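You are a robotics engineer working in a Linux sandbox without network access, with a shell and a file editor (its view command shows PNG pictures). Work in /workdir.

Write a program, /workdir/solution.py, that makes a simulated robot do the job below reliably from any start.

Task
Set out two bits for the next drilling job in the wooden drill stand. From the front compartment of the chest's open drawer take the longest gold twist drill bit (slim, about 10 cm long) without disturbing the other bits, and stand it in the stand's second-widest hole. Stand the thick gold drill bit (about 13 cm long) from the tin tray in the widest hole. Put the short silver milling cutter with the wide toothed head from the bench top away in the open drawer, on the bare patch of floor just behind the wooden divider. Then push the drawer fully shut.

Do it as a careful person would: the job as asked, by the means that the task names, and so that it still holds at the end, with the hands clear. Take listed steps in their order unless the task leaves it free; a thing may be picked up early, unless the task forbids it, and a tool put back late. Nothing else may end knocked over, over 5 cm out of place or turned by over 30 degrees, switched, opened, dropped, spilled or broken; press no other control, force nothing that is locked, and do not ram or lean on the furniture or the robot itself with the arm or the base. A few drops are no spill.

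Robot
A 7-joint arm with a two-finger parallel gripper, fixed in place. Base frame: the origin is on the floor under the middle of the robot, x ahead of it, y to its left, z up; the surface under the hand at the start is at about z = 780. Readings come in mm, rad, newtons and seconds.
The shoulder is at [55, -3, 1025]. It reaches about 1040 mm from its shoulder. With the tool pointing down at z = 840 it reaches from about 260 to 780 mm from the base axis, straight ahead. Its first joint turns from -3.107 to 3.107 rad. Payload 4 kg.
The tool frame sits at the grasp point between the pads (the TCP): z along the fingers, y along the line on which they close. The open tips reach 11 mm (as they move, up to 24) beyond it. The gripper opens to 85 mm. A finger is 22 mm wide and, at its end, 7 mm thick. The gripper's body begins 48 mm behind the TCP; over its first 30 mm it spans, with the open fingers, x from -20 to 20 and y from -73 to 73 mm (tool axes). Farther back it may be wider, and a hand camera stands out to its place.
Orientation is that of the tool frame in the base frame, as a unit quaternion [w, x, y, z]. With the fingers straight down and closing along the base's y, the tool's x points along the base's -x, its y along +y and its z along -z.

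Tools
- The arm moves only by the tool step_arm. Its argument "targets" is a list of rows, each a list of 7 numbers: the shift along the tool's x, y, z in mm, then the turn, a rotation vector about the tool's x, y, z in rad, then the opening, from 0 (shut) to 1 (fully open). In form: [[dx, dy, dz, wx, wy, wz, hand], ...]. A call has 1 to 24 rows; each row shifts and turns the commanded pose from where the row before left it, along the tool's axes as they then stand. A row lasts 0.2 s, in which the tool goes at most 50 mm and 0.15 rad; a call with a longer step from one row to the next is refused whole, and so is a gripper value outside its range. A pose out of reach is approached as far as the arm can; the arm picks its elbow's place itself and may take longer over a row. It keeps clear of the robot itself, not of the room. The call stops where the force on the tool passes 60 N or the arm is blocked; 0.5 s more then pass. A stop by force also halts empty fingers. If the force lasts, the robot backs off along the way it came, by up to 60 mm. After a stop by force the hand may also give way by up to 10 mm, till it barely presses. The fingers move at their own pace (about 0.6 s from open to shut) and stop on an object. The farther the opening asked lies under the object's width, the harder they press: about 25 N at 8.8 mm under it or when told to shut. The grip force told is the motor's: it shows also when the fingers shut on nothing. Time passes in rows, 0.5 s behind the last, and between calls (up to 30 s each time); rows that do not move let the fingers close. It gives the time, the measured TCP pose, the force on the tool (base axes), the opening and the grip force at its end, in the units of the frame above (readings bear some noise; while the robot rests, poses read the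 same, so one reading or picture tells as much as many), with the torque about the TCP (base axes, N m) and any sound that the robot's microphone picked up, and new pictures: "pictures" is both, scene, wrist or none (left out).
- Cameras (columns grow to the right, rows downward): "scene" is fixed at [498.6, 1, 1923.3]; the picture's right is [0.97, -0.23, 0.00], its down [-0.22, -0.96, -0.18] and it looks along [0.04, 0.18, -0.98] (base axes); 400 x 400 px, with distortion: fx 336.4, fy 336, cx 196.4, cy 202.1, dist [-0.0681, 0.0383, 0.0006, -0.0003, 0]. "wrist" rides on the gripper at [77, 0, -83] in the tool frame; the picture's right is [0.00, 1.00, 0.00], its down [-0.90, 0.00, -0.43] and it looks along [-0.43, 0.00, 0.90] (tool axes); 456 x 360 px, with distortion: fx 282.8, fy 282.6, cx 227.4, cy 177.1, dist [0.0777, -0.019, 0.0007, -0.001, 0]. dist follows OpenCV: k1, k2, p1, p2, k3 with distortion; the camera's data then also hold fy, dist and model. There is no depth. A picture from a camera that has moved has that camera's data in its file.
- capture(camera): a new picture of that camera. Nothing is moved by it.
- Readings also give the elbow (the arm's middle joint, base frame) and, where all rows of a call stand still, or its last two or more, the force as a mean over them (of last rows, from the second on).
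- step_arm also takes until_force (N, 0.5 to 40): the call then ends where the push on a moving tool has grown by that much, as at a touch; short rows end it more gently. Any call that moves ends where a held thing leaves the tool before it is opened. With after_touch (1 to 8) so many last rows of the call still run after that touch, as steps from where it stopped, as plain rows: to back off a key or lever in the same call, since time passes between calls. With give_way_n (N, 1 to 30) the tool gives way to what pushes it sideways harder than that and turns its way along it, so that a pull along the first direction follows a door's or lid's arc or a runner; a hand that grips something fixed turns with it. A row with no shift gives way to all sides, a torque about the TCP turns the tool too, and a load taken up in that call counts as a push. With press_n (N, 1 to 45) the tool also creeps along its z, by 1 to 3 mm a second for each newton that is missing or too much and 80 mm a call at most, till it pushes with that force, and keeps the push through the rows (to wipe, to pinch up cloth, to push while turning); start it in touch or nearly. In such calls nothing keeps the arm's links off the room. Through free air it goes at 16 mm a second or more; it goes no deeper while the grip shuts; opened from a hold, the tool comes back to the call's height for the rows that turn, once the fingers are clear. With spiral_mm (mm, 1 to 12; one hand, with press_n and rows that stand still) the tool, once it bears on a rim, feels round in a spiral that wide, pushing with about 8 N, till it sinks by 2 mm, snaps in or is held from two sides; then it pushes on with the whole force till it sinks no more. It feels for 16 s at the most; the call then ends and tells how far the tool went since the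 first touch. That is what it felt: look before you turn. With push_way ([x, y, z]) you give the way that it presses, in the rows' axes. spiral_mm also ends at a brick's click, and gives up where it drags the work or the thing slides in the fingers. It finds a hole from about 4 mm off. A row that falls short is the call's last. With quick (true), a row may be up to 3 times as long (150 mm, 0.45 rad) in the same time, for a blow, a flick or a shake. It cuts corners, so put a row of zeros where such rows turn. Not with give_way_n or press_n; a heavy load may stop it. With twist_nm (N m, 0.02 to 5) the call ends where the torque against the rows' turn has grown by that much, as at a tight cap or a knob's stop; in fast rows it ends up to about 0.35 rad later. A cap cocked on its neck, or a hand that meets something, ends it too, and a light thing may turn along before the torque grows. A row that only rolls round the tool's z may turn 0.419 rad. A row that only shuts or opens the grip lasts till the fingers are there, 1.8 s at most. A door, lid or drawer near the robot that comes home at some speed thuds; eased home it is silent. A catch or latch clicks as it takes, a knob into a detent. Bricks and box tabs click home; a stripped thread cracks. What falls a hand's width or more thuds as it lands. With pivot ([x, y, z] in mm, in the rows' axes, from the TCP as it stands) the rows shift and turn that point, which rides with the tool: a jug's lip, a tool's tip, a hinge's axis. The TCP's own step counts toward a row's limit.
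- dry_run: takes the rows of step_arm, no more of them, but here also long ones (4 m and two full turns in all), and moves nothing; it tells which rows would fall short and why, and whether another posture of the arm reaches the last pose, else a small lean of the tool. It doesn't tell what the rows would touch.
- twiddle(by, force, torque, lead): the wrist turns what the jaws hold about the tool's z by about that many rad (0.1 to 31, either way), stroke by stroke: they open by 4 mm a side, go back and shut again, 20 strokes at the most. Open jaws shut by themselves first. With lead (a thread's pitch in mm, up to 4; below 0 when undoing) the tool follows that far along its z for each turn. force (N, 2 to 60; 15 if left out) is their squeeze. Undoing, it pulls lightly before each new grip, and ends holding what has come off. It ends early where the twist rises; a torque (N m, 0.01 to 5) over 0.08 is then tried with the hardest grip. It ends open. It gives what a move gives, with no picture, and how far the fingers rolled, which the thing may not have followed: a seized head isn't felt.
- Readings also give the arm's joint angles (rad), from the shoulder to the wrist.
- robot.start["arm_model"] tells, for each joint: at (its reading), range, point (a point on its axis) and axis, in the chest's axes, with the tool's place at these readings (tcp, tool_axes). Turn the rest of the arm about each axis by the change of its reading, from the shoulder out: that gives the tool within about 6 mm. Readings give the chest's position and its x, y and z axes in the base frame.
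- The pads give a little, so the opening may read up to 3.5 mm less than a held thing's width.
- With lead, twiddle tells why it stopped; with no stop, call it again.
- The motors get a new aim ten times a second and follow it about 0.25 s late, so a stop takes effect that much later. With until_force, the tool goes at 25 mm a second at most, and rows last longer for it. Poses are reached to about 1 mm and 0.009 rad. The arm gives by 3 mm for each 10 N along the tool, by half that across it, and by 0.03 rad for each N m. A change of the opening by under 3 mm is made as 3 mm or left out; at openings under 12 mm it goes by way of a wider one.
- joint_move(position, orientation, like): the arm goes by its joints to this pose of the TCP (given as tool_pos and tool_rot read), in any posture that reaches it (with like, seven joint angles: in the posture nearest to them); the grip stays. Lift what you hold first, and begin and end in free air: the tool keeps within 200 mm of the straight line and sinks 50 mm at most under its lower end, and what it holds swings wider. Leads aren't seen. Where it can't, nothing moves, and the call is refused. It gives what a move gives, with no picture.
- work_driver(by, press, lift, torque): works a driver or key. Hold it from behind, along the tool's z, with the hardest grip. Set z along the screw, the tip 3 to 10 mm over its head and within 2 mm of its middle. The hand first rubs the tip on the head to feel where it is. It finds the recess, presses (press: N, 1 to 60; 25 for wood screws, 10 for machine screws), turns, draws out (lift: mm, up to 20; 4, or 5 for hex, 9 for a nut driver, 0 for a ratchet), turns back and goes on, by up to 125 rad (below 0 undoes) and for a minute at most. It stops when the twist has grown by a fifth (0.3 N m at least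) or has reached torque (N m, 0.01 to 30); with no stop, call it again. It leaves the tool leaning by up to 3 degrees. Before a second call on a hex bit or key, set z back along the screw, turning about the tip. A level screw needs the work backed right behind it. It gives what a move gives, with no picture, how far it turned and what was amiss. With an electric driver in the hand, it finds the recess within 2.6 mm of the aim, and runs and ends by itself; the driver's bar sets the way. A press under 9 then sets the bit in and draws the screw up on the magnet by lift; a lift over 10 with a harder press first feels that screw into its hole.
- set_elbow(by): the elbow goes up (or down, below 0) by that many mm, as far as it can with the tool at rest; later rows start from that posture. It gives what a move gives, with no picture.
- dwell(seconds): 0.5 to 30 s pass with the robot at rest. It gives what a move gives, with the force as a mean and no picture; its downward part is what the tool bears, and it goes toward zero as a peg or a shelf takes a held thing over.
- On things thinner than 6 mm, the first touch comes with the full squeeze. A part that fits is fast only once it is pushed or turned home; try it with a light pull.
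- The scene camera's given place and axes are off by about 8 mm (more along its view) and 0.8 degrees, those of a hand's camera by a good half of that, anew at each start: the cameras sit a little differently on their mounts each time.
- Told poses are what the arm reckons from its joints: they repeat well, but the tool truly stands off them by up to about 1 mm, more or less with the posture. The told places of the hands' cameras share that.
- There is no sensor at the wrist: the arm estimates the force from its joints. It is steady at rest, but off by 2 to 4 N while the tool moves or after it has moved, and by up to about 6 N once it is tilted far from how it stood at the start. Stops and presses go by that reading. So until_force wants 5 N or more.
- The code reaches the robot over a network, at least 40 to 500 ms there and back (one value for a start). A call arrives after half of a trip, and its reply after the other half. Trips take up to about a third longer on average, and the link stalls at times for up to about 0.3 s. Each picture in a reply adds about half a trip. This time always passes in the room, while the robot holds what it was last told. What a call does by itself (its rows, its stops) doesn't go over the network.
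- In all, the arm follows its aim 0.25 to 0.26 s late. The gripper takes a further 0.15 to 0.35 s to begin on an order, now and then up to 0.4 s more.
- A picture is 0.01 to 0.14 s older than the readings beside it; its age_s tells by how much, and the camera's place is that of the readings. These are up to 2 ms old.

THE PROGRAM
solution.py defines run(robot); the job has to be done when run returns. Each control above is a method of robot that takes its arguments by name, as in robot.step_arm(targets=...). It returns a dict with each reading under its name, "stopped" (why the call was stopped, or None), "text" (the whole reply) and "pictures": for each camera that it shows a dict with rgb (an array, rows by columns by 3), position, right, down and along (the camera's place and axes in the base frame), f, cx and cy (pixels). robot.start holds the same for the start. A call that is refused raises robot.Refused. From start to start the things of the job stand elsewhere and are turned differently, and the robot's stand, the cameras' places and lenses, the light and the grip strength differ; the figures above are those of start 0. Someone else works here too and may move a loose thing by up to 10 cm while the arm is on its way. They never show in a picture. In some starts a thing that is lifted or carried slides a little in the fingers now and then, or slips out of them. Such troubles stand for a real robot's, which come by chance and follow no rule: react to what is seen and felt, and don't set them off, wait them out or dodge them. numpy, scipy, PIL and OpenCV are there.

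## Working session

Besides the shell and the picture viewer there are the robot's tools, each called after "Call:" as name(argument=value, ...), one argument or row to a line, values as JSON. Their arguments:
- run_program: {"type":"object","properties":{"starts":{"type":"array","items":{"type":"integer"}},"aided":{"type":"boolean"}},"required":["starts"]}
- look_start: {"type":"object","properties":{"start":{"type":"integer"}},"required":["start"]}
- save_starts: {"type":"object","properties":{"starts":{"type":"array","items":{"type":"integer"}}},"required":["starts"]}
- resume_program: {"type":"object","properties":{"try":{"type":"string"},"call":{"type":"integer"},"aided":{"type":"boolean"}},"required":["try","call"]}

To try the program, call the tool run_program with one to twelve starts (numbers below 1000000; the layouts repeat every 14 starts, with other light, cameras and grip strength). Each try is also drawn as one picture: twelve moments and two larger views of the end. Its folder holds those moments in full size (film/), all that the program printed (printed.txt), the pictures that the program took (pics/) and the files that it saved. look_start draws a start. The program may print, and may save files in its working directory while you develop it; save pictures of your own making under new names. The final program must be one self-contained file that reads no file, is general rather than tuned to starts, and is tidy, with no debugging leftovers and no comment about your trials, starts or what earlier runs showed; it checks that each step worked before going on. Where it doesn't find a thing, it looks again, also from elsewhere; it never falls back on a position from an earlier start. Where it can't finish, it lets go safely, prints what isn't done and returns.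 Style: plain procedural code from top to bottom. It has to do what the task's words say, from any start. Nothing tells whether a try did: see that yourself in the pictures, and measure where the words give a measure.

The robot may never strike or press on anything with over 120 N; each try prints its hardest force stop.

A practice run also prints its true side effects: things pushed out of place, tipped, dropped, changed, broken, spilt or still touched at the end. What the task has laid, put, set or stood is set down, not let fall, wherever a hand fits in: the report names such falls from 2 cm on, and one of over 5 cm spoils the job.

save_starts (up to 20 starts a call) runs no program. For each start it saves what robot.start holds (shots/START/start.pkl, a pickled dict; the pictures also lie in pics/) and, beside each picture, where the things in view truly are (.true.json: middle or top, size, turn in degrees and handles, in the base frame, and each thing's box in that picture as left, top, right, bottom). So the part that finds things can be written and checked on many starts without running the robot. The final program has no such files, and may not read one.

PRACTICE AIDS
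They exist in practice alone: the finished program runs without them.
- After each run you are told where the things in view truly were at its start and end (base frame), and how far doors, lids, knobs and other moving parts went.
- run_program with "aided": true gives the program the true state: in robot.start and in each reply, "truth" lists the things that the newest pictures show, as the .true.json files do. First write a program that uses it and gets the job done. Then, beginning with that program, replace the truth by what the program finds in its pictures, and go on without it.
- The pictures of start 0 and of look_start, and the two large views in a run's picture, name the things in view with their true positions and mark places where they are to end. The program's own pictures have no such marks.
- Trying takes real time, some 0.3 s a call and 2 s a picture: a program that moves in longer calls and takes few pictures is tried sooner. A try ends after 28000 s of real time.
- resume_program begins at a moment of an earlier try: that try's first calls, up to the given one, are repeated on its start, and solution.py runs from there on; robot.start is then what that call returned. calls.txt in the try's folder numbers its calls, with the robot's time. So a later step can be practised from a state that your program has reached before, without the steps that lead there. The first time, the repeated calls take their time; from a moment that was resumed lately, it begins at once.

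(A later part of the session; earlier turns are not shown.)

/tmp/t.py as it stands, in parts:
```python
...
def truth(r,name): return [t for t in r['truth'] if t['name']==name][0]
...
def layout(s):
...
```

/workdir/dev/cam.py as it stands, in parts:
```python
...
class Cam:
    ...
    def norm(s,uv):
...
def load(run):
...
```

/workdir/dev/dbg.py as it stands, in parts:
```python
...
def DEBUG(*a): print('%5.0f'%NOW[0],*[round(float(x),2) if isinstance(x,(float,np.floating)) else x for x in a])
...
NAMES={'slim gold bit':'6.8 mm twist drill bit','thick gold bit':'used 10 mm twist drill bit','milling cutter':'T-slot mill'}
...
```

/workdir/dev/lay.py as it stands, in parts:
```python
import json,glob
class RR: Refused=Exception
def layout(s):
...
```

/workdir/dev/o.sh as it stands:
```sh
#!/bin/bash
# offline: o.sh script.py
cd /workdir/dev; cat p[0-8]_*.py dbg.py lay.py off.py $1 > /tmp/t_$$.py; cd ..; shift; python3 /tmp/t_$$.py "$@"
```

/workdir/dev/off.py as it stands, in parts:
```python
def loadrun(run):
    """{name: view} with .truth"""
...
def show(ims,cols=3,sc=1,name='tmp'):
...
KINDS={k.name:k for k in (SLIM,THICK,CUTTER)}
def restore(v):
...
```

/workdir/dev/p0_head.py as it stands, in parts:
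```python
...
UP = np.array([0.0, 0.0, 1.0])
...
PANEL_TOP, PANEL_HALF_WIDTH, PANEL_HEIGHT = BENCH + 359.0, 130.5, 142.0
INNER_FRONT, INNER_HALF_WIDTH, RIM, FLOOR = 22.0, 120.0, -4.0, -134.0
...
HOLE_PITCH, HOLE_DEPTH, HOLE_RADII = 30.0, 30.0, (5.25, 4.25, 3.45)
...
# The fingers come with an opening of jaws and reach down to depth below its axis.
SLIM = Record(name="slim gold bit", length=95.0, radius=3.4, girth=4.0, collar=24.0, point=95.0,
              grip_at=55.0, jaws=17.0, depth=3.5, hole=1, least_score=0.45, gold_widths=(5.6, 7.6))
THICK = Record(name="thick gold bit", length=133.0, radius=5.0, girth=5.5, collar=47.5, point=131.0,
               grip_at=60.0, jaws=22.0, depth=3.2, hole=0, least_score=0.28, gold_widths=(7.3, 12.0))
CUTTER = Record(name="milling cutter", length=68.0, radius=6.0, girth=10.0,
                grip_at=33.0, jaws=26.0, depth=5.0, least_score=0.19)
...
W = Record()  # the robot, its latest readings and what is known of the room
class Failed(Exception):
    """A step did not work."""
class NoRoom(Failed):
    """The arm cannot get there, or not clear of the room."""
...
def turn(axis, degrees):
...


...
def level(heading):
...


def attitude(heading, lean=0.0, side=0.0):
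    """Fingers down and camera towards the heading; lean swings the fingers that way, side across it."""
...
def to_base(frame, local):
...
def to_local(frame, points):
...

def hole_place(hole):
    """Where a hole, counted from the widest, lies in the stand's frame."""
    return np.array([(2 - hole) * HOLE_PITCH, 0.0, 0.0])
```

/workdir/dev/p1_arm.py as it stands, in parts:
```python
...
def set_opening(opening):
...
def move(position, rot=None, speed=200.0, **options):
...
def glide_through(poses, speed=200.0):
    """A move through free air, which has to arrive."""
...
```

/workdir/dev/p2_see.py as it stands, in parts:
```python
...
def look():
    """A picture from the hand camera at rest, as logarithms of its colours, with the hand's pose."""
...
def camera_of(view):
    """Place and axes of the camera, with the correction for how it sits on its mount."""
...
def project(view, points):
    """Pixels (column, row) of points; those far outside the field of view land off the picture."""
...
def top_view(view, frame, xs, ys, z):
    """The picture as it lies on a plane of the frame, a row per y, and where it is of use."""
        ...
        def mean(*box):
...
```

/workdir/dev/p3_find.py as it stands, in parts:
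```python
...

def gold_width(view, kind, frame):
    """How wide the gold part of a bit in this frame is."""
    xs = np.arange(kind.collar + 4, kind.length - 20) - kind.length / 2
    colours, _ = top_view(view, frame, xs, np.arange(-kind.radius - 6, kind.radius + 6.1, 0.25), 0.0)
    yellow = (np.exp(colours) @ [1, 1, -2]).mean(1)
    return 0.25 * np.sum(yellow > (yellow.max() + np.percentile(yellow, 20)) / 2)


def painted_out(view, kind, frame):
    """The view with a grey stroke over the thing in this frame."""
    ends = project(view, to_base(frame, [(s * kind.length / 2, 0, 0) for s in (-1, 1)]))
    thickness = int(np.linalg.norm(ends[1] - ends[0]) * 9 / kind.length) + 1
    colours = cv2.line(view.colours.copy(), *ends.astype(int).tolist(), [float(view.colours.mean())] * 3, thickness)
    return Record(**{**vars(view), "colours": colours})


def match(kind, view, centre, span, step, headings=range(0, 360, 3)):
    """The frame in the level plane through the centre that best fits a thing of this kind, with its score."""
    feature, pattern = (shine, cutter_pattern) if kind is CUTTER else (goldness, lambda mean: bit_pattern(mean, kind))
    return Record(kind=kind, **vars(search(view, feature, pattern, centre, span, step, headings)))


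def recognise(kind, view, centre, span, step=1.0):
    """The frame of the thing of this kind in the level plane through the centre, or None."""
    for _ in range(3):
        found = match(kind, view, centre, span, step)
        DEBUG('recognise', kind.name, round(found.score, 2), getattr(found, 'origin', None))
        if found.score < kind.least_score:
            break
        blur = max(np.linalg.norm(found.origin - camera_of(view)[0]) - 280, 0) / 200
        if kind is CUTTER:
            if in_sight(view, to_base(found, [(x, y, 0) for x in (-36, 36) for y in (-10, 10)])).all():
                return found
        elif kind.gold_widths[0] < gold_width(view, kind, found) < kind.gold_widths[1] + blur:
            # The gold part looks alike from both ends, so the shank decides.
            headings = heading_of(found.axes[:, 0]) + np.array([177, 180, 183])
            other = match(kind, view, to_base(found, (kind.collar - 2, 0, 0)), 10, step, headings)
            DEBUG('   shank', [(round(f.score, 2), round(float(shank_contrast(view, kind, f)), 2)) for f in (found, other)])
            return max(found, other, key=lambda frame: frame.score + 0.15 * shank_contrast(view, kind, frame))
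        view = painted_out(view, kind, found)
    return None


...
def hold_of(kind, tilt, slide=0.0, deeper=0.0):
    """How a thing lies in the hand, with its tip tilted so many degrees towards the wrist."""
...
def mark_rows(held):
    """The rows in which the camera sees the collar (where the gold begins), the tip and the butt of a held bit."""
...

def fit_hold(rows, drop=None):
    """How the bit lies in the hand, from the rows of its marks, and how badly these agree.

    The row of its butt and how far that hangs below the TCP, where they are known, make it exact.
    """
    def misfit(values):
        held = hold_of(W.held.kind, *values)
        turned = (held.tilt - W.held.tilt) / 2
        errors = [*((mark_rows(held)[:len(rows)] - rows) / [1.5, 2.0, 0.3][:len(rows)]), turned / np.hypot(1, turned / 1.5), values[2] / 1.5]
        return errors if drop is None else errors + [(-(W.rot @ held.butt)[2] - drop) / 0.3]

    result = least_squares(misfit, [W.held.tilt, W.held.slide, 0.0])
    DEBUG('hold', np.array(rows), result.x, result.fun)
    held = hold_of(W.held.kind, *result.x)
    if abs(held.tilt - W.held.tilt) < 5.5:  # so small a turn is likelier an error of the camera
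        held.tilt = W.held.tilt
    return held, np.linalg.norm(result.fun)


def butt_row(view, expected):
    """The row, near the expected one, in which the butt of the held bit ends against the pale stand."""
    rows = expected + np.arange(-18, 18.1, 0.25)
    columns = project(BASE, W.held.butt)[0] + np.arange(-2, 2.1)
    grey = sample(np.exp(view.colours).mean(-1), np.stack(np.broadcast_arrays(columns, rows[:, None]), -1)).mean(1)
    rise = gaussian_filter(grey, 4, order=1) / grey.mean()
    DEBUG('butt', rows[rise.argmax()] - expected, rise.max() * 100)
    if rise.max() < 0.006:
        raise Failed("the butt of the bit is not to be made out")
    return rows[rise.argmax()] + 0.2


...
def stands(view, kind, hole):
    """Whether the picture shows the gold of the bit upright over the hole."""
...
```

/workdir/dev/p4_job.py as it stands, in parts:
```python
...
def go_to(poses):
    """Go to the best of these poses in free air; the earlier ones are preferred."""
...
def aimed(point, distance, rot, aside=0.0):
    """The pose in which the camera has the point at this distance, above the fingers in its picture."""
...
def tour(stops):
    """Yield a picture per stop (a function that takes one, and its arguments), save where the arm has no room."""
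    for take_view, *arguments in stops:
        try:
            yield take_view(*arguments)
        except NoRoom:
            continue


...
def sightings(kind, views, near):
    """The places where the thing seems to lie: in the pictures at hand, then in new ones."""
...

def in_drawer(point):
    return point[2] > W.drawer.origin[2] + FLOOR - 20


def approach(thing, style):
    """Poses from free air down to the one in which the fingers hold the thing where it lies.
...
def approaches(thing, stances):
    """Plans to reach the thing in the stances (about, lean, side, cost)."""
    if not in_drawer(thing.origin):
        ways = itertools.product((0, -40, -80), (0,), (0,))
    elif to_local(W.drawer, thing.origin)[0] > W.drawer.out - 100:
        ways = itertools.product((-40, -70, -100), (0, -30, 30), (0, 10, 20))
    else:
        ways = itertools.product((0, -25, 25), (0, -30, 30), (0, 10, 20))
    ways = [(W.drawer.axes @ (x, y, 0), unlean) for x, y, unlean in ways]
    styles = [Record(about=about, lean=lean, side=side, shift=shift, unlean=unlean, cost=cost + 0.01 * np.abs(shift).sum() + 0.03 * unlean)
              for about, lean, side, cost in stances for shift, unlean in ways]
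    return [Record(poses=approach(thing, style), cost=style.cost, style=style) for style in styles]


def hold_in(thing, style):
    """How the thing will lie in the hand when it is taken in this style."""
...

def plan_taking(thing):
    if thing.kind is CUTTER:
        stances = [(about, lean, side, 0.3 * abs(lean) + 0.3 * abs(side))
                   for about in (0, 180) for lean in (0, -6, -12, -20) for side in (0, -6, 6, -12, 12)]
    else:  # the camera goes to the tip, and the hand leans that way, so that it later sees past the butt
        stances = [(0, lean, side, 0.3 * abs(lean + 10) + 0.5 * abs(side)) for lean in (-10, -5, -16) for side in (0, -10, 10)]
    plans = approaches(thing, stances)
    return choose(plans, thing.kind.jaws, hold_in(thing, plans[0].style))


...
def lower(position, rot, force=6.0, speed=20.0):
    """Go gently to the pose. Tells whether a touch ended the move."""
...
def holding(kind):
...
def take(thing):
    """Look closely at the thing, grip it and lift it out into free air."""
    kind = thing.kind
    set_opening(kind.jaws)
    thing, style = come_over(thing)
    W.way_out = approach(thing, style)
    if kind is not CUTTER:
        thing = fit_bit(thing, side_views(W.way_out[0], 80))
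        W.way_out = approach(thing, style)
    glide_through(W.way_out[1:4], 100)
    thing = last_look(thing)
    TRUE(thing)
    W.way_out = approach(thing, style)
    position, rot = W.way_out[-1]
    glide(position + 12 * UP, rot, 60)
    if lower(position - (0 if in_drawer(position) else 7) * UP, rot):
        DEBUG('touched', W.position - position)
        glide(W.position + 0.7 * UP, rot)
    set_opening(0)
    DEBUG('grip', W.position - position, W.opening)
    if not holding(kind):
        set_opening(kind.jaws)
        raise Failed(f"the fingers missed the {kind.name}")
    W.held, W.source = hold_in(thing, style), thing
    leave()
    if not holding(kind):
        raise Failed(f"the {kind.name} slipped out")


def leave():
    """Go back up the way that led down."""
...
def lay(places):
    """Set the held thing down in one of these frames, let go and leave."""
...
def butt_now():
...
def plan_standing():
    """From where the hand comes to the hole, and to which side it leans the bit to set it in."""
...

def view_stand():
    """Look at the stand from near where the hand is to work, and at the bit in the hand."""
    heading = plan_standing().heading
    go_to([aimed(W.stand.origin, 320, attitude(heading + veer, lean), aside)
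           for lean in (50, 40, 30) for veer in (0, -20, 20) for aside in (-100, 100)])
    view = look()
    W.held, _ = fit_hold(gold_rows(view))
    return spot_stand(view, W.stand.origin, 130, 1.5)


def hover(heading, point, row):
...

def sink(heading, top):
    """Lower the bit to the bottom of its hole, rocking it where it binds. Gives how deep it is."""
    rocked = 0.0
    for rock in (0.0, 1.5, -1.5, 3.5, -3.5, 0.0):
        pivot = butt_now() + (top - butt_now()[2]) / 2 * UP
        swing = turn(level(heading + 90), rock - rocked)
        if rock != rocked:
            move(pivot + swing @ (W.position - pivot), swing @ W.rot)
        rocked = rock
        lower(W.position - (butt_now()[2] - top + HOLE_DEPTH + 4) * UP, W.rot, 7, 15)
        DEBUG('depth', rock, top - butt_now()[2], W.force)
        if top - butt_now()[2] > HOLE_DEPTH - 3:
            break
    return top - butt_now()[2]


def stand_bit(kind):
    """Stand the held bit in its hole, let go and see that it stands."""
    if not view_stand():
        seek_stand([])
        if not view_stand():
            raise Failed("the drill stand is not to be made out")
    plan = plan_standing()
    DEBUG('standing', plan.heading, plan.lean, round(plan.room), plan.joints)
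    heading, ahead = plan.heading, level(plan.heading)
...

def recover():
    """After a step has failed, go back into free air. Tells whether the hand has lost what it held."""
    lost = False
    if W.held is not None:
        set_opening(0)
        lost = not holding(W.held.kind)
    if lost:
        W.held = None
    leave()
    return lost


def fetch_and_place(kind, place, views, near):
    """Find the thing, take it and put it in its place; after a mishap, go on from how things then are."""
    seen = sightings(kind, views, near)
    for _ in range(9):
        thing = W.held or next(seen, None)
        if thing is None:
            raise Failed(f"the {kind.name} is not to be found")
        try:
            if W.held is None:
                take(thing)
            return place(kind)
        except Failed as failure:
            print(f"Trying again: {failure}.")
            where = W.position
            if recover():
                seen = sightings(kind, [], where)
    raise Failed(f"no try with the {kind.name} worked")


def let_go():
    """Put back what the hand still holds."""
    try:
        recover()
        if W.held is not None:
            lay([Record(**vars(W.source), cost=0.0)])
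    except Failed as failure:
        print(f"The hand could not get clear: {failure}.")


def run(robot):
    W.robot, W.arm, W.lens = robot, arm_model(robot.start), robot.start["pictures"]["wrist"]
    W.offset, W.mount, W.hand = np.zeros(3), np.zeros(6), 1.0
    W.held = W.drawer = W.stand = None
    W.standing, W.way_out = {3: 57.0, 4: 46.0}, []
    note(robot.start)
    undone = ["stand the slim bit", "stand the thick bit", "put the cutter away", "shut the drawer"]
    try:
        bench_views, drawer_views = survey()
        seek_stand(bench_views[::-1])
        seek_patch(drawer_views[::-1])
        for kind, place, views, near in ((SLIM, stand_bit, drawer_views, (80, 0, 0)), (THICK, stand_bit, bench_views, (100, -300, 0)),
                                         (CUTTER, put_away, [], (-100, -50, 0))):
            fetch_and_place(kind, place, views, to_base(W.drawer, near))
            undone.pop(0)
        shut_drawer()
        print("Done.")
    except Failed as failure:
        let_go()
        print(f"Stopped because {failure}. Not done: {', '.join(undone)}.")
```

View /workdir/dev/tmp.png

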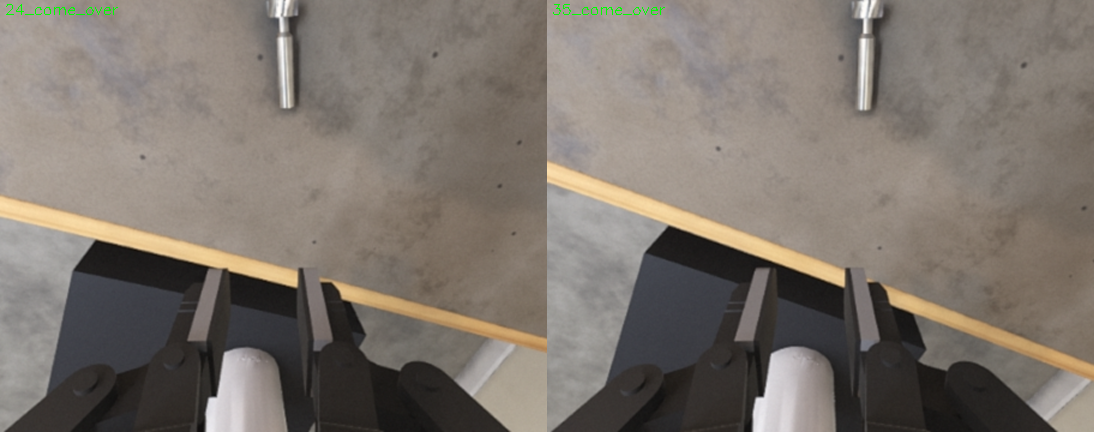

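```bash
cd /workdir/dev && cat > t16.py <<'EOF'
import sys,os
layout(0); DEBUG=lambda *a:None
ims=[]
for run in sorted(os.listdir('runs')):
    if not run.startswith(tuple(sys.argv[1].split(','))): continue
    V=loadrun(run); out=[]
    for n,v in V.items():
        restore(v)
        if W.held is None or W.held.kind is not THICK: continue
        t=v.truth.get(NAMES[THICK.name])
        if 'view_stand' in n: ims.append(v.rgb[:,150:310]); 
        if t: out.append((n[:5],round(W.held.tilt,1),t.get('tilt'),t['yaw'],to_local(v,t['centre']).round(1).tolist(),t.get('box')))
    print(run,round(W.lens['f']),W.mount.round(2),*out[:3],sep='\n    ')
show(ims,9,1)
EOF
./o.sh t16.py 029
```

```text
029_start11
    283
    [ 4.66 -3.18 -0.73 -0.01  0.03  0.15]
    ('18_vi', np.float64(11.1), 60, 0.0, [7.8, -0.4, 21.4], None)
    ('19_ho', np.float64(11.1), 89, -9.0, [7.6, -0.4, 21.0], None)
    ('20_ho', np.float64(11.1), 89, 13.0, [7.2, -0.5, 21.3], None)
029_start12
    283
    [ 3.72 -0.09  4.44 -0.   -0.02 -0.12]
    ('18_vi', np.float64(10.9), 60, -25.0, [8.2, 0.5, 21.2], None)
    ('19_ho', np.float64(10.9), 89, -29.0, [8.6, 0.5, 21.2], None)
    ('20_ho', np.float64(10.9), 89, -38.0, [7.8, 1.3, 21.5], None)
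029_start13
    283
    [ 1.97 -4.67 -4.73  0.06  0.13  0.07]
    ('18_vi', np.float64(10.7), 64, -25.0, [7.7, -0.4, 22.2], None)
    ('19_ho', np.float64(18.3), 86, -27.0, [8.0, 0.3, 22.1], None)
    ('20_ho', np.float64(18.3), 86, -27.0, [7.7, -0.3, 21.7], None)
029_start5
    283
    [-3.45 -0.2   4.38  0.08 -0.03 -0.35]
    ('18_vi', np.float64(10.0), 60, -15.0, [4.9, -0.9, 20.2], None)
    ('19_ho', np.float64(10.0), 90, 7.0, [5.7, -0.2, 20.2], None)
    ('20_ho', np.float64(10.0), 90, 126.0, [5.8, -0.2, 20.6], None)
029_start6
    283
    [-0.11 -2.19  1.11  0.02  0.08  0.52]
    ('18_vi', np.float64(10.7), 60, -10.0, [7.1, 0.7, 20.4], None)
    ('19_ho', np.float64(10.7), 89, -46.0, [6.9, 0.9, 20.8], None)
    ('20_ho', np.float64(10.7), 89, -6.0, [6.5, 0.7, 20.6], None)
029_start7
    283
    [ 0.87 -6.56 -3.51  0.12 -0.27  0.25]
    ('18_vi', np.float64(10.1), 60, -5.0, [8.0, 1.2, 21.0], None)
    ('19_ho', np.float64(10.1), 90, 92.0, [8.1, 1.3, 20.7], None)
    ('20_ho', np.float64(10.1), 90, -176.0, [7.9, 1.1, 20.5], None)
029_start8
    283
    [4.75 3.76 0.71 0.03 0.06 0.28]
    ('18_vi', np.float64(10.1), 60, -21.0, [9.4, -0.5, 21.2], None)
    ('19_ho', np.float64(10.1), 90, -138.0, [9.0, -0.3, 21.5], None)
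    ('20_ho', np.float64(10.1), 90, 165.0, [9.2, -0.5, 20.5], None)
029_start9
    283
    [ 2.28  3.14  0.31  0.09 -0.03  0.3 ]
    ('19_vi', np.float64(10.2), 64, -20.0, [5.7, -0.0, 20.9], None)
    ('20_ho', np.float64(16.5), 87, -23.0, [6.3, -0.0, 20.1], None)
    ('21_ho', np.float64(16.5), 87, -23.0, [5.9, 0.2, 20.3], None)
```

View /workdir/dev/tmp.png

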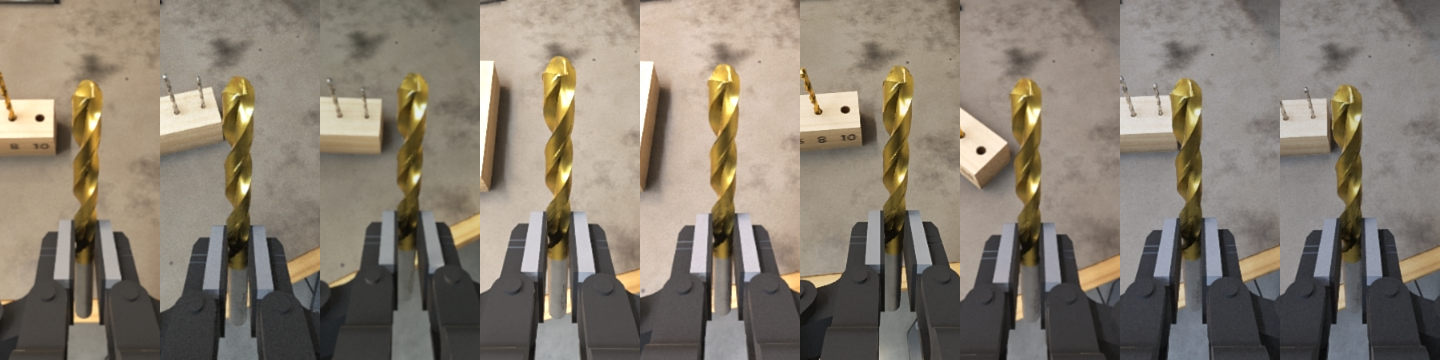

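```bash
cd /workdir/dev && cat > t17.py <<'EOF'
import sys,os,re
layout(0); DEBUG=lambda *a:None
nums=lambda s:[float(x) for x in re.findall(r'-?\d+\.?\d*',s)]
D=[]
for run in sorted(os.listdir('runs')):
    if not run.startswith(tuple(sys.argv[1].split(','))): continue
    V=list(loadrun(run).values()); H=[l[6:] for l in open(f'runs/{run}/debug.txt') if l[6:].startswith('hold')]
    H=[[nums(p) for p in re.findall(r'\[([^\]]*)\]',h)] for h in H]
    S=[i for i,v in enumerate(V) if 'view_stand' in v.name]
    if len(H)!=3*len(S): print('skip',run); continue
    for k,i in enumerate(S):
        v=restore(V[i]); kind=W.held.kind; t=v.truth.get(NAMES[kind.name]); pick=W.held.tilt
        if not t or 'tilt' not in t: continue
        true=t['tilt']-np.degrees(np.arcsin(v.axes[2,0]))
        h=restore(V[i+1]); rows,x,f=H[3*k+2]; drop=-(h.axes@hold_of(kind,*x).butt)[2]-0.3*f[-1]
        D.append(dict(run=run,kind=kind.name,true=true,pick=pick,rows=rows,first=H[3*k][0],drop=drop,rot=h.axes,lens={k:W.lens[k] for k in ('f','fy','cx','cy','dist')},mount=W.mount,centre=to_local(v,t['centre'])))
pickle.dump(D,open('dev/holds.pkl','wb'))
for d in sorted(D,key=lambda d:d['kind']):
    W.lens,W.mount=d['lens'],d['mount']; kind=KINDS[d['kind']]
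    def fit(sd,sig):
        r=least_squares(lambda x:[*((mark_rows(hold_of(kind,*x))-d['rows'])/sig),x[2]/sd,(-(d['rot']@hold_of(kind,*x).butt)[2]-d['drop'])/0.3],[10,0,0]); return r.x[0]-d['true']
    print(d['run'],d['kind'][:4],'true %.1f pick %.1f'%(d['true'],d['pick']),'err pick %.1f'%(d['pick']-d['true']),'fit %.1f %.1f %.1f'%(fit(1.5,[1.5,2,.3]),fit(.5,[1.5,2,.3]),fit(1.5,[5,1,.3])),d['centre'].round(1))
EOF
./o.sh t17.py 023,024,029
```

```text
023_start0 slim true 23.7 pick 14.0 err pick -9.7 fit -11.5 -12.0 -11.4 [-8.4  0.2 21. ]
024_start1 slim true 23.8 pick 12.6 err pick -11.2 fit -10.2 -10.2 -10.3 [-5.6 -1.2 22.3]
024_start10 slim true 23.2 pick 10.7 err pick -12.5 fit -10.6 -11.0 -10.5 [-5.4 -0.8 22.8]
024_start2 slim true 23.0 pick 14.4 err pick -8.6 fit -9.7 -10.1 -9.7 [-3.3 -0.1 22.3]
024_start3 slim true 22.3 pick 11.5 err pick -10.9 fit -8.9 -9.5 -8.9 [-4.   1.  22.5]
024_start4 slim true 25.1 pick 12.8 err pick -12.3 fit -9.0 -9.2 -9.0 [-4.4  0.3 23.1]
029_start11 slim true 19.1 pick 14.3 err pick -4.9 fit -5.3 -6.2 -5.1 [-3.6 -0.5 21.6]
029_start12 slim true 26.6 pick 18.0 err pick -8.6 fit -8.3 -8.3 -8.3 [-3.8  0.7 23.9]
029_start13 slim true 24.5 pick 10.0 err pick -14.6 fit -10.8 -11.2 -10.8 [-6.   0.2 23.8]
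029_start5 slim true 24.0 pick 11.7 err pick -12.3 fit -11.3 -11.8 -11.4 [-6.2 -1.  21.3]
029_start6 slim true 22.7 pick 10.2 err pick -12.5 fit -10.3 -10.6 -10.2 [-6.9  0.7 22.2]
029_start7 slim true 23.3 pick 10.2 err pick -13.1 fit -10.7 -10.9 -10.8 [-4.9  1.1 24.1]
029_start8 slim true 26.7 pick 17.8 err pick -8.9 fit -8.7 -9.0 -8.7 [-3.  -0.7 23.5]
029_start9 slim true 24.0 pick 11.7 err pick -12.3 fit -10.0 -10.6 -10.1 [-6.1 -0.4 20.9]
023_start0 thic true 10.1 pick 10.0 err pick -0.1 fit -0.7 -0.2 -0.6 [ 6.8 -0.8 19. ]
024_start1 thic true 9.9 pick 9.9 err pick -0.1 fit -1.3 -1.1 -1.1 [ 6.5 -1.4 19.6]
024_start10 thic true 10.1 pick 10.1 err pick 0.0 fit -1.7 -1.5 -1.5 [ 7.5 -0.9 21.5]
024_start2 thic true 9.2 pick 10.7 err pick 1.5 fit 0.1 0.7 0.1 [ 6.4 -0.6 21.8]
024_start3 thic true 8.1 pick 10.2 err pick 2.2 fit -2.2 -2.7 -1.9 [ 8.4  1.7 19.2]
024_start4 thic true 10.1 pick 10.9 err pick 0.8 fit -3.6 -2.5 -5.0 [ 5.1  0.7 21.7]
029_start11 thic true 9.8 pick 11.1 err pick 1.3 fit -0.5 0.0 -0.4 [ 7.8 -0.4 21.4]
029_start12 thic true 10.3 pick 10.9 err pick 0.6 fit -1.0 -0.6 -0.8 [ 8.2  0.5 21.2]
029_start13 thic true 13.8 pick 10.7 err pick -3.1 fit -0.7 0.4 -0.7 [ 7.7 -0.4 22.2]
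029_start5 thic true 10.0 pick 10.0 err pick -0.0 fit -1.0 -0.5 -0.8 [ 4.9 -0.9 20.2]
029_start6 thic true 10.2 pick 10.7 err pick 0.5 fit -0.8 -0.3 -0.8 [ 7.1  0.7 20.4]
029_start7 thic true 10.0 pick 10.1 err pick 0.1 fit -1.0 -0.8 -0.8 [ 8.   1.2 21. ]
029_start8 thic true 10.1 pick 10.1 err pick -0.0 fit -0.7 -1.1 0.2 [ 9.4 -0.5 21.2]
029_start9 thic true 13.9 pick 10.2 err pick -3.7 fit -1.2 -0.4 -1.2 [ 5.7 -0.  20.9]
029_start9 thic true 13.9 pick 16.5 err pick 2.6 fit -1.3 -0.4 -1.2 [ 4.2  0.4 21.6]
```

```bash
cd /workdir/dev && cat > t18.py <<'EOF'
layout(0); DEBUG=lambda *a:None
D=pickle.load(open('dev/holds.pkl','rb'))
for kind in (THICK,SLIM):
  c0,p0=kind.collar,kind.point
  for dc,dp,sd in ((0,0,.7),(0,-1,.7),(0,1,.7),(-.7,0,.7),(-.7,-1,.7),(0,-1,1.5),(-.7,-1,1.5)):
    kind.collar,kind.point=c0+dc,p0+dp; E=[];R=[]
    for d in D:
        if d['kind']!=kind.name: continue
        W.lens,W.mount=d['lens'],d['mount']
        r=least_squares(lambda x:[*((mark_rows(hold_of(kind,*x))-d['rows'])/[1.5,2,.3]),x[2]/sd,(-(d['rot']@hold_of(kind,*x).butt)[2]-d['drop'])/0.3],[10,0,0]); E.append(r.x[0]-(d['true'] if kind is THICK else d['pick'])); R.append(np.linalg.norm(r.fun))
    print(kind.name[:4],dc,dp,sd,np.round(E,1),'mean %.2f sd %.2f res %.2f max %.1f'%(np.mean(E),np.std(E),np.mean(R),np.max(R)))
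EOF
./o.sh t18.py
```

```text
thic 0 0 0.7 [-0.3 -1.2 -1.6  0.5 -2.5 -2.8 -0.1 -0.7  0.1 -0.7 -0.4 -0.9 -1.  -0.7 -0.7] mean -0.87 sd 0.86 res 1.36 max 2.9
thic 0 -1 0.7 [-0.7 -1.5 -1.9  0.2 -2.9 -3.1 -0.5 -1.2 -0.4 -1.1 -0.9 -1.3 -1.4 -1.1 -1.1] mean -1.26 sd 0.84 res 2.09 max 4.2
thic 0 1 0.7 [ 0.1 -0.8 -1.2  0.9 -2.2 -2.5  0.3 -0.3  0.5 -0.3 -0.  -0.5 -0.5 -0.2 -0.3] mean -0.47 sd 0.89 res 1.82 max 3.1
thic -0.7 0 0.7 [-0.5 -1.3 -1.8  0.4 -2.8 -3.  -0.3 -0.9 -0.  -0.8 -0.6 -1.  -1.1 -0.8 -0.8] mean -1.02 sd 0.88 res 1.77 max 3.1
thic -0.7 -1 0.7 [-0.9 -1.7 -2.1  0.  -3.1 -3.3 -0.7 -1.3 -0.5 -1.2 -1.  -1.4 -1.6 -1.2 -1.2] mean -1.42 sd 0.86 res 2.21 max 4.2
thic 0 -1 1.5 [-1.3 -1.9 -2.2 -0.5 -2.7 -4.1 -1.1 -1.6 -1.3 -1.6 -1.4 -1.6 -1.3 -1.8 -1.9] mean -1.76 sd 0.80 res 1.59 max 3.6
thic -0.7 -1 1.5 [-1.6 -2.2 -2.6 -0.8 -3.1 -4.5 -1.3 -1.9 -1.5 -2.  -1.7 -1.9 -1.6 -2.  -2.1] mean -2.06 sd 0.82 res 1.55 max 3.5
slim 0 0 0.7 [-2.1  1.   1.6 -1.3  1.5  3.2 -1.   0.4  3.5  0.6  2.   2.2  0.1  1.9] mean 0.96 sd 1.59 res 0.89 max 1.9
slim 0 -1 0.7 [-2.6  0.6  1.1 -1.7  1.1  2.8 -1.5 -0.   3.1  0.2  1.6  1.8 -0.3  1.5] mean 0.55 sd 1.60 res 0.85 max 1.3
slim 0 1 0.7 [-1.7  1.4  2.1 -0.9  2.   3.6 -0.6  0.7  3.9  1.1  2.4  2.6  0.4  2.3] mean 1.38 sd 1.59 res 1.49 max 2.6
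slim -0.7 0 0.7 [-2.2  0.9  1.5 -1.4  1.5  3.1 -1.1  0.3  3.4  0.6  1.9  2.2  0.   1.9] mean 0.90 sd 1.60 res 0.77 max 1.8
slim -0.7 -1 0.7 [-2.6  0.5  1.  -1.8  1.   2.7 -1.5 -0.1  3.   0.1  1.5  1.8 -0.4  1.4] mean 0.48 sd 1.60 res 0.49 max 1.1
slim 0 -1 1.5 [-2.5  0.4  1.2 -1.7  1.3  2.7 -1.1 -0.2  3.1  0.3  1.6  1.7 -0.3  1.7] mean 0.58 sd 1.56 res 0.76 max 1.3
slim -0.7 -1 1.5 [-2.6  0.3  1.  -1.8  1.2  2.6 -1.2 -0.3  3.   0.2  1.4  1.6 -0.4  1.6] mean 0.47 sd 1.56 res 0.37 max 0.8
```

```bash
cd /workdir/dev && python3 - <<'EOF'
def sub(f,a,b):
    s=open(f).read(); assert s.count(a)==1,(f,a,s.count(a)); open(f,'w').write(s.replace(a,b))
sub('p0_head.py','point=131.0','point=131.5')
sub('p0_head.py','collar=24.0, point=95.0','collar=23.6, point=94.3')
s=open('p3_find.py').read()
a=s.index('def fit_hold'); b=s.index('def butt_row')
s=s[:a]+'''def fit_hold(rows, drop=None):
    """How the bit lies in the hand, from the rows of its marks, and how badly these agree.

    The row of its butt and how far that hangs below the TCP, where they are known, make it exact.
    """
    def misfit(values):
        held = hold_of(W.held.kind, *values)
        errors = [*((mark_rows(held)[:len(rows)] - rows) / [1.5, 2.0, 0.3][:len(rows)]), values[2] / 0.7]
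        if drop is not None:
            return errors + [(-(W.rot @ held.butt)[2] - drop) / 0.3]
        turned = (held.tilt - W.held.tilt) / 2
        return errors + [turned / np.hypot(1, turned / 2)]

    result = least_squares(misfit, [W.held.tilt, W.held.slide, 0.0])
    DEBUG('hold', np.array(rows), result.x, result.fun, W.gripped_tilt)
    held = hold_of(W.held.kind, *result.x)
    if abs(held.tilt - W.gripped_tilt) < 3:  # so small a turn may as well be an error of the camera
        held.tilt = (held.tilt + W.gripped_tilt) / 2
    return held, np.linalg.norm(result.fun)


'''+s[b:]
a=s.index('def gold_width'); b=s.index('def painted_out')
s=s[:a]+'''def gold_fits(view, kind, frame):
    """Whether the gold part of the bit in this frame is as wide and, where it lies free, as long as that of its kind."""
    xs = np.arange(kind.collar - 25, kind.length + 25)
    colours, _ = top_view(view, frame, xs - kind.length / 2, np.arange(-kind.radius - 6, kind.radius + 6.1, 0.25), 0.0)
    yellow = np.exp(colours) @ [1, 1, -2]
    across = yellow[:, (xs > kind.collar + 3) & (xs < kind.length - 20)].mean(1)
    half = (across.max() + np.percentile(across, 20)) / 2
    width, length = 0.25 * np.sum(across > half), np.ptp(xs[yellow.max(0) > half])
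    blur = max(np.linalg.norm(frame.origin - camera_of(view)[0]) - 280, 0) / 200
    DEBUG('   gold', width, length)
    return kind.gold_widths[0] < width < kind.gold_widths[1] + blur and (
        kind is THICK or in_drawer(frame.origin) or length < kind.length - kind.collar + 7)


'''+s[b:]
s=s.replace("""        blur = max(np.linalg.norm(found.origin - camera_of(view)[0]) - 280, 0) / 200
        if kind is CUTTER""","        if kind is CUTTER").replace("elif kind.gold_widths[0] < gold_width(view, kind, found) < kind.gold_widths[1] + blur:","elif gold_fits(view, kind, found):")
open('p3_find.py','w').write(s)
sub('p4_job.py','''def in_drawer(point):
    return point[2] > W.drawer.origin[2] + FLOOR - 20


''','')
sub('p0_head.py','''def hole_place(hole):''','''def in_drawer(point):
    return point[2] > PANEL_TOP + FLOOR - 20


def hole_place(hole):''')
sub('p4_job.py','''    W.held, W.source = hold_in(thing, style), thing
''','''    W.held, W.source = hold_in(thing, style), thing
    W.gripped_tilt = W.held.tilt
''')
sub('p4_job.py','itertools.product((0, -40, -80), (0,), (0,))','itertools.product((0, -40, -80), (0,), (0, 12, 24))')
sub('p4_job.py','''    plans = approaches(thing, stances)
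    return choose''','''    plans = [plan for plan in approaches(thing, stances) if frames(plan.poses[0], thing)]
    if not plans:
        raise NoRoom("the hand cannot see it from above")
    return choose''')
sub('p4_job.py','''def plan_taking(thing):''','''def frames(pose, thing):
    """Whether the camera has both ends of the thing well within its picture in this pose."""
    ends = to_base(thing, [(s * (thing.kind.length / 2 + 12), 0, 0) for s in (-1, 1)])
    return (np.abs(project(Record(origin=pose[0], axes=pose[1]), ends) - (228, 150)) < (200, 140)).all()


def plan_taking(thing):''')
s=open('p4_job.py').read()
a=s.index('def sink'); b=s.index('def stand_bit')
s=s[:a]+'''def sink(heading, top):
    """Lower the bit to the bottom of its hole. Where it binds, rock it on to the side where it gives."""
    rock, deepest, rocks = 0.0, -np.inf, [0.0]
    while rocks and deepest < HOLE_DEPTH - 3:
        swing = rocks.pop(0) - rock
        if swing:
            pivot, rot = butt_now() + (top - butt_now()[2]) / 2 * UP, turn(level(heading + 90), swing)
            move(pivot + rot @ (W.position - pivot), rot @ W.rot)
        rock += swing
        lower(W.position - (butt_now()[2] - top + HOLE_DEPTH + 4) * UP, W.rot, 7, 15)
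        DEBUG('depth', rock, top - butt_now()[2], W.force)
        if top - butt_now()[2] > deepest + 0.8:
            deepest, way = top - butt_now()[2], 1 if swing > 0 else -1
            rocks = [rock + way * more for more in (1.5, -1.5, 3.0, -3.0, 0.0) if abs(rock + way * more) < 10]
    return deepest


'''+s[b:]
open('p4_job.py','w').write(s)
EOF
cat > t19.py <<'EOF'
import sys,os
layout(0); G=[]
def DEBUG(*a):
    if a[0]=='   gold': G.append('%.1fx%d'%a[1:])
for run in sorted(os.listdir('runs')):
    if not run.startswith(tuple(sys.argv[1].split(','))): continue
    V=loadrun(run); restore(list(V.values())[-1]); out=[]
    for n,v in V.items():
        t=v.truth.get(NAMES[THICK.name])
        if not t or t['centre'][2]>800 or not any(k in n for k in ('bench_view','low_view','come_over')): continue
        G.clear(); r=recognise(SLIM,v,np.array(t['centre'])-[0,0,3.],60,1.25)
        if G: out.append(n[3:5]+':'+','.join(G)+('!!' if r else ''))
    print(run,*out)
EOF
./o.sh t19.py 027,029
```

```text
027_start11 lo:7.8x82
027_start12 lo:7.2x82
027_start13 lo:7.0x82
027_start5 be:8.2x82 be:8.5x76!! lo:7.2x82 be:8.8x78!!
027_start6 be:8.5x79 be:8.5x73!! lo:7.5x83 be:8.5x79
027_start7 be:8.5x80 be:8.2x92 lo:7.2x83 be:8.5x77!!
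027_start8 lo:8.0x82
027_start9 lo:7.5x83 be:8.8x75!!
029_start11 co:8.2x85
029_start12 co:8.2x86
029_start13 co:8.5x85
029_start5 be:8.5x82 be:8.5x76!! co:8.5x87
029_start6 be:8.5x79 be:8.5x77!! co:8.2x87
029_start7 be:8.5x80 be:8.2x93 co:8.5x87
029_start8 co:8.5x86
029_start9 co:8.5x87 co:8.8x86
```

```bash
cd /workdir/dev && python3 - <<'EOF'
def sub(f,a,b):
    s=open(f).read(); assert s.count(a)==1,(f,a,s.count(a)); open(f,'w').write(s.replace(a,b))
sub('p3_find.py','kind.collar + 7)','kind.collar + 5)')
sub('p4_job.py','''save where the arm has no room."""
    for take_view, *arguments in stops:
        try:
            yield take_view(*arguments)
        except NoRoom:
            continue
''','''save where the arm can't get."""
    for take_view, *arguments in stops:
        try:
            yield take_view(*arguments)
        except Failed:
            continue
''')
s=open('p4_job.py').read()
a=s.index('def recover'); b=s.index('def run(')
s=s[:a]+'''def recover():
    """After a step has failed, see whether the hand still holds its thing, and go back into free air."""
    if W.held is not None:
        set_opening(0)
        if not holding(W.held.kind):
            W.held = None
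    leave()


def fetch_and_place(kind, place, views, near):
    """Find the thing, take it and put it in its place; after a mishap, go on from how things then are."""
    seen, W.source = sightings(kind, views, near), None
    for _ in range(9):
        thing = W.held or next(seen, None)
        if thing is None:
            raise Failed(f"the {kind.name} is not to be found")
        try:
            if W.held is None:
                take(thing)
            return place(kind)
        except Failed as failure:
            print(f"Trying again: {failure}.")
            where = W.position
            recover()
            if W.source is not None and W.held is None:  # it was in the hand, so the old pictures no longer hold
                seen, W.source = sightings(kind, [], where), None
    raise Failed(f"no try with the {kind.name} worked")


def let_go():
    """Put back what the hand still holds."""
    try:
        recover()
        if W.held is not None:
            lay([Record(**vars(W.source), cost=0.0)])
    except (Failed, W.robot.Refused) as failure:
        print(f"The hand could not get clear: {failure}.")


'''+s[b:]
s=s.replace('''    except Failed as failure:
        let_go()''','''    except (Failed, robot.Refused) as failure:
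        let_go()''')
s=s.replace('''    view = look()
    glide_through([(here - 55 * ahead + 70 * UP, rot), (here - 55 * ahead + 110 * UP, rot)], 120)
    W.way_out = []
    if not stands(view, kind, hole):
        raise''','''    near = look()
    glide_through([(here - 55 * ahead + 70 * UP, rot), (here - 55 * ahead + 110 * UP, rot)], 120)
    W.way_out = []
    if not (stands(near, kind, hole) or stands(stand_view(heading), kind, hole)):
        del W.standing[kind.hole]
        raise''')
s=s.replace('''def view_stand():
    """Look at the stand from near where the hand is to work, and at the bit in the hand."""
    heading = plan_standing().heading
    go_to([aimed(W.stand.origin, 320, attitude(heading + veer, lean), aside)
           for lean in (50, 40, 30) for veer in (0, -20, 20) for aside in (-100, 100)])
    view = look()
''','''def stand_view(heading):
    """A picture of the stand from about that heading, in which it lies beside the fingers."""
    go_to([aimed(W.stand.origin, 320, attitude(heading + veer, lean), aside)
           for lean in (50, 40, 30) for veer in (0, -20, 20) for aside in (-100, 100)])
    return look()


def check_stand():
    """Look at the bit in the hand and at the stand. Tells whether that was found."""
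    view = stand_view(plan_standing().heading)
''').replace('view_stand()','check_stand()')
open('p4_job.py','w').write(s)
EOF
cd /workdir; python3 dev/sum.py 029 covered,last,true,pushed 45 | cut -c1-600; dev/build.sh p0_head.py p1_arm.py p2_see.py p3_find.py p4_job.py dbg.py; cat dev/lay.py | head -30
```

```text
029_start5 last look 0.78 [-1.18 0.64 0.04] -2.0 | true [556.0, 311.0, 1015.0] -42.0 in found fr | last look 0.66 [-4.2 -0.6 -0. ] 0.0 | true [584.0, -62.0, 789.0] -84.0 in found fra | last look 0.24 [-0.62 -0.58 0. ] -2.0 | true [355.0, 193.0, 788.0] -115.0 in found fr | covered 79 | pushed 218.5 False 213.24 [-12.9 -5. 1.1] [1. | pushed 249.5 True 231.36 [-5.7 -4.3 0.9] [1.1 | Done.
029_start6 last look 0.77 [-3. -0. 0.01] -0.0 | true [556.0, 211.0, 1015.0] -42.0 in found fr | last look 0.71 [-5.4 -0. 0.06] 0.0 | true [584.0, -162.0, 789.0] -84.0 in found fr | last look 0.17 [-2.38 0.68 0. ] -2.0 | true [409.0, 100.0, 788.0] 100.0 in found fra | covered 70 | pushed 218.5 False 212.17 [-16. -2.9 -0.4] [0 | pushed 249.5 True 230.95 [-9.2 -1.4 -1.2] [0. | Done.
029_start7 last look 0.78 [-1.2 0.6 0. ] -0.0 | true [556.0, 211.0, 1015.0] -42.0 in found fr | last look 0.7 [-4.2 0.6 0.01] -0.0 | true [584.0, -162.0, 789.0] -84.0 in found fr | last look 0.21 [-0.52 2.42 0. ] -2.0 | true [309.0, 73.0, 788.0] 85.0 in found frame | covered 75 | pushed 218.5 False 215.53 [-10.2 -0.7 1.4] [0 | pushed 249.5 True 231.79 [-8.8 -1.6 1.7] [0.6 | Done.
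029_start8 last look 0.68 [-1.22 -0.56 0.04] -2.0 | true [606.0, 211.0, 1015.0] -42.0 in found fr | last look 0.74 [-4.2 -0.6 0.01] -0.0 | true [634.0, -162.0, 789.0] -84.0 in found fr | Trying again: the milling cutter is not where | Trying again: the milling cutter is not where | Trying again: the milling cutter is not where | Trying again: the milling cutter is not where | Trying again: the milling cutter is not where | Stopped because the milling cutter is not to 
029_start9 last look 0.81 [-1.8 0.6 0.05] 0.0 | true [556.0, 311.0, 1015.0] -42.0 in found fr | last look 0.7 [-4.2 0. 0.01] -0.0 | true [584.0, -62.0, 789.0] -84.0 in found fra | Trying again: the bit does not find its hole. | last look 0.2 [1.84 -1.14 0. ] 2.0 | true [393.0, 190.0, 788.0] -23.0 in found fra | covered 77 | pushed 217.5 False 211.16 [-17.7 -3.4 -1.4] [ | pushed 248.5 True 231.7 [-5.8 -1. -0.2] [0.95 | Done.
029_start11 last look 0.74 [-4.19 0. 0.31] 0.0 | true [606.0, 211.0, 1015.0] -42.0 in found fr | last look 0.7 [-6. 0. 0.11] -0.0 | true [634.0, -162.0, 789.0] -84.0 in found fr | last look 0.41 [-2.44 -0.43 0. ] -4.0 | true [480.0, 85.0, 788.0] -121.0 in found fra | covered 65 | pushed 219.5 False 214.86 [-12.1 -0.3 -0.4] [ | pushed 250.5 True 230.01 [-8.6 0.5 -0.5] [0.9 | Done.
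029_start12 last look 0.7 [-2.4 0.08 0.08] -2.0 | true [606.0, 211.0, 1015.0] -42.0 in found fr | last look 0.68 [-5.4 0. 0.09] 0.0 | true [634.0, -162.0, 789.0] -84.0 in found fr | last look 0.22 [-1.32 1.71 0. ] 4.0 | true [478.0, 109.0, 788.0] 158.0 in found fra | covered 73 | pushed 218.0 False 212.65 [-18.2 -2.1 0.2] [0 | pushed 249.0 True 231.35 [-10.2 -0.2 3.4] [0. | Done.
029_start13 last look 0.73 [-2.4 -1.2 -0. ] 0.0 | true [606.0, 311.0, 1015.0] -42.0 in found fr | last look 0.71 [-5.4 0. 0.06] -0.0 | true [634.0, -62.0, 789.0] -84.0 in found fra | last look 0.34 [0.6 0.6 0. ] 0.0 | true [412.0, 208.0, 788.0] -23.0 in found fra | covered 80 | pushed 218.0 False 212.87 [-14.1 -1.1 1.9] [0 | pushed 249.0 True 231.51 [-4.3 -0.5 2. ] [0.7 | Done.
1521 ../solution.py
import json,glob
class RR: Refused=Exception
def layout(s):
    r=RR(); r.start=pickle.load(open(f'/workdir/shots/{s}/start.pkl','rb')); begin(r); T={}
    for f in glob.glob(f'/workdir/runs/004_start{s}/log.pkl'):
        for l in pickle.load(open(f,'rb'))[:3]: T.update({t['name']:t for t in l[2]['truth']})
    for c in('wrist','scene'):
        tr=json.load(open(f'/workdir/shots/{s}/pics/000_{c}.true.json')); tr=tr if isinstance(tr,list) else tr.get('things',tr)
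        T.update({t['name']:t for t in tr})
    W.drawer=Record(origin=np.array(T['drill drawer']['centre'])+[-164,0,88.],axes=np.eye(3),out=232.)
    for n,d in(('10 mm hole of the drill stand',60),('8 mm hole of the drill stand',30)):
        if n in T: R=turn(UP,T[n]['yaw']); W.stand=Record(origin=np.array(T[n]['top'])-d*R[:,0]+30*UP,axes=R)
    return T
```

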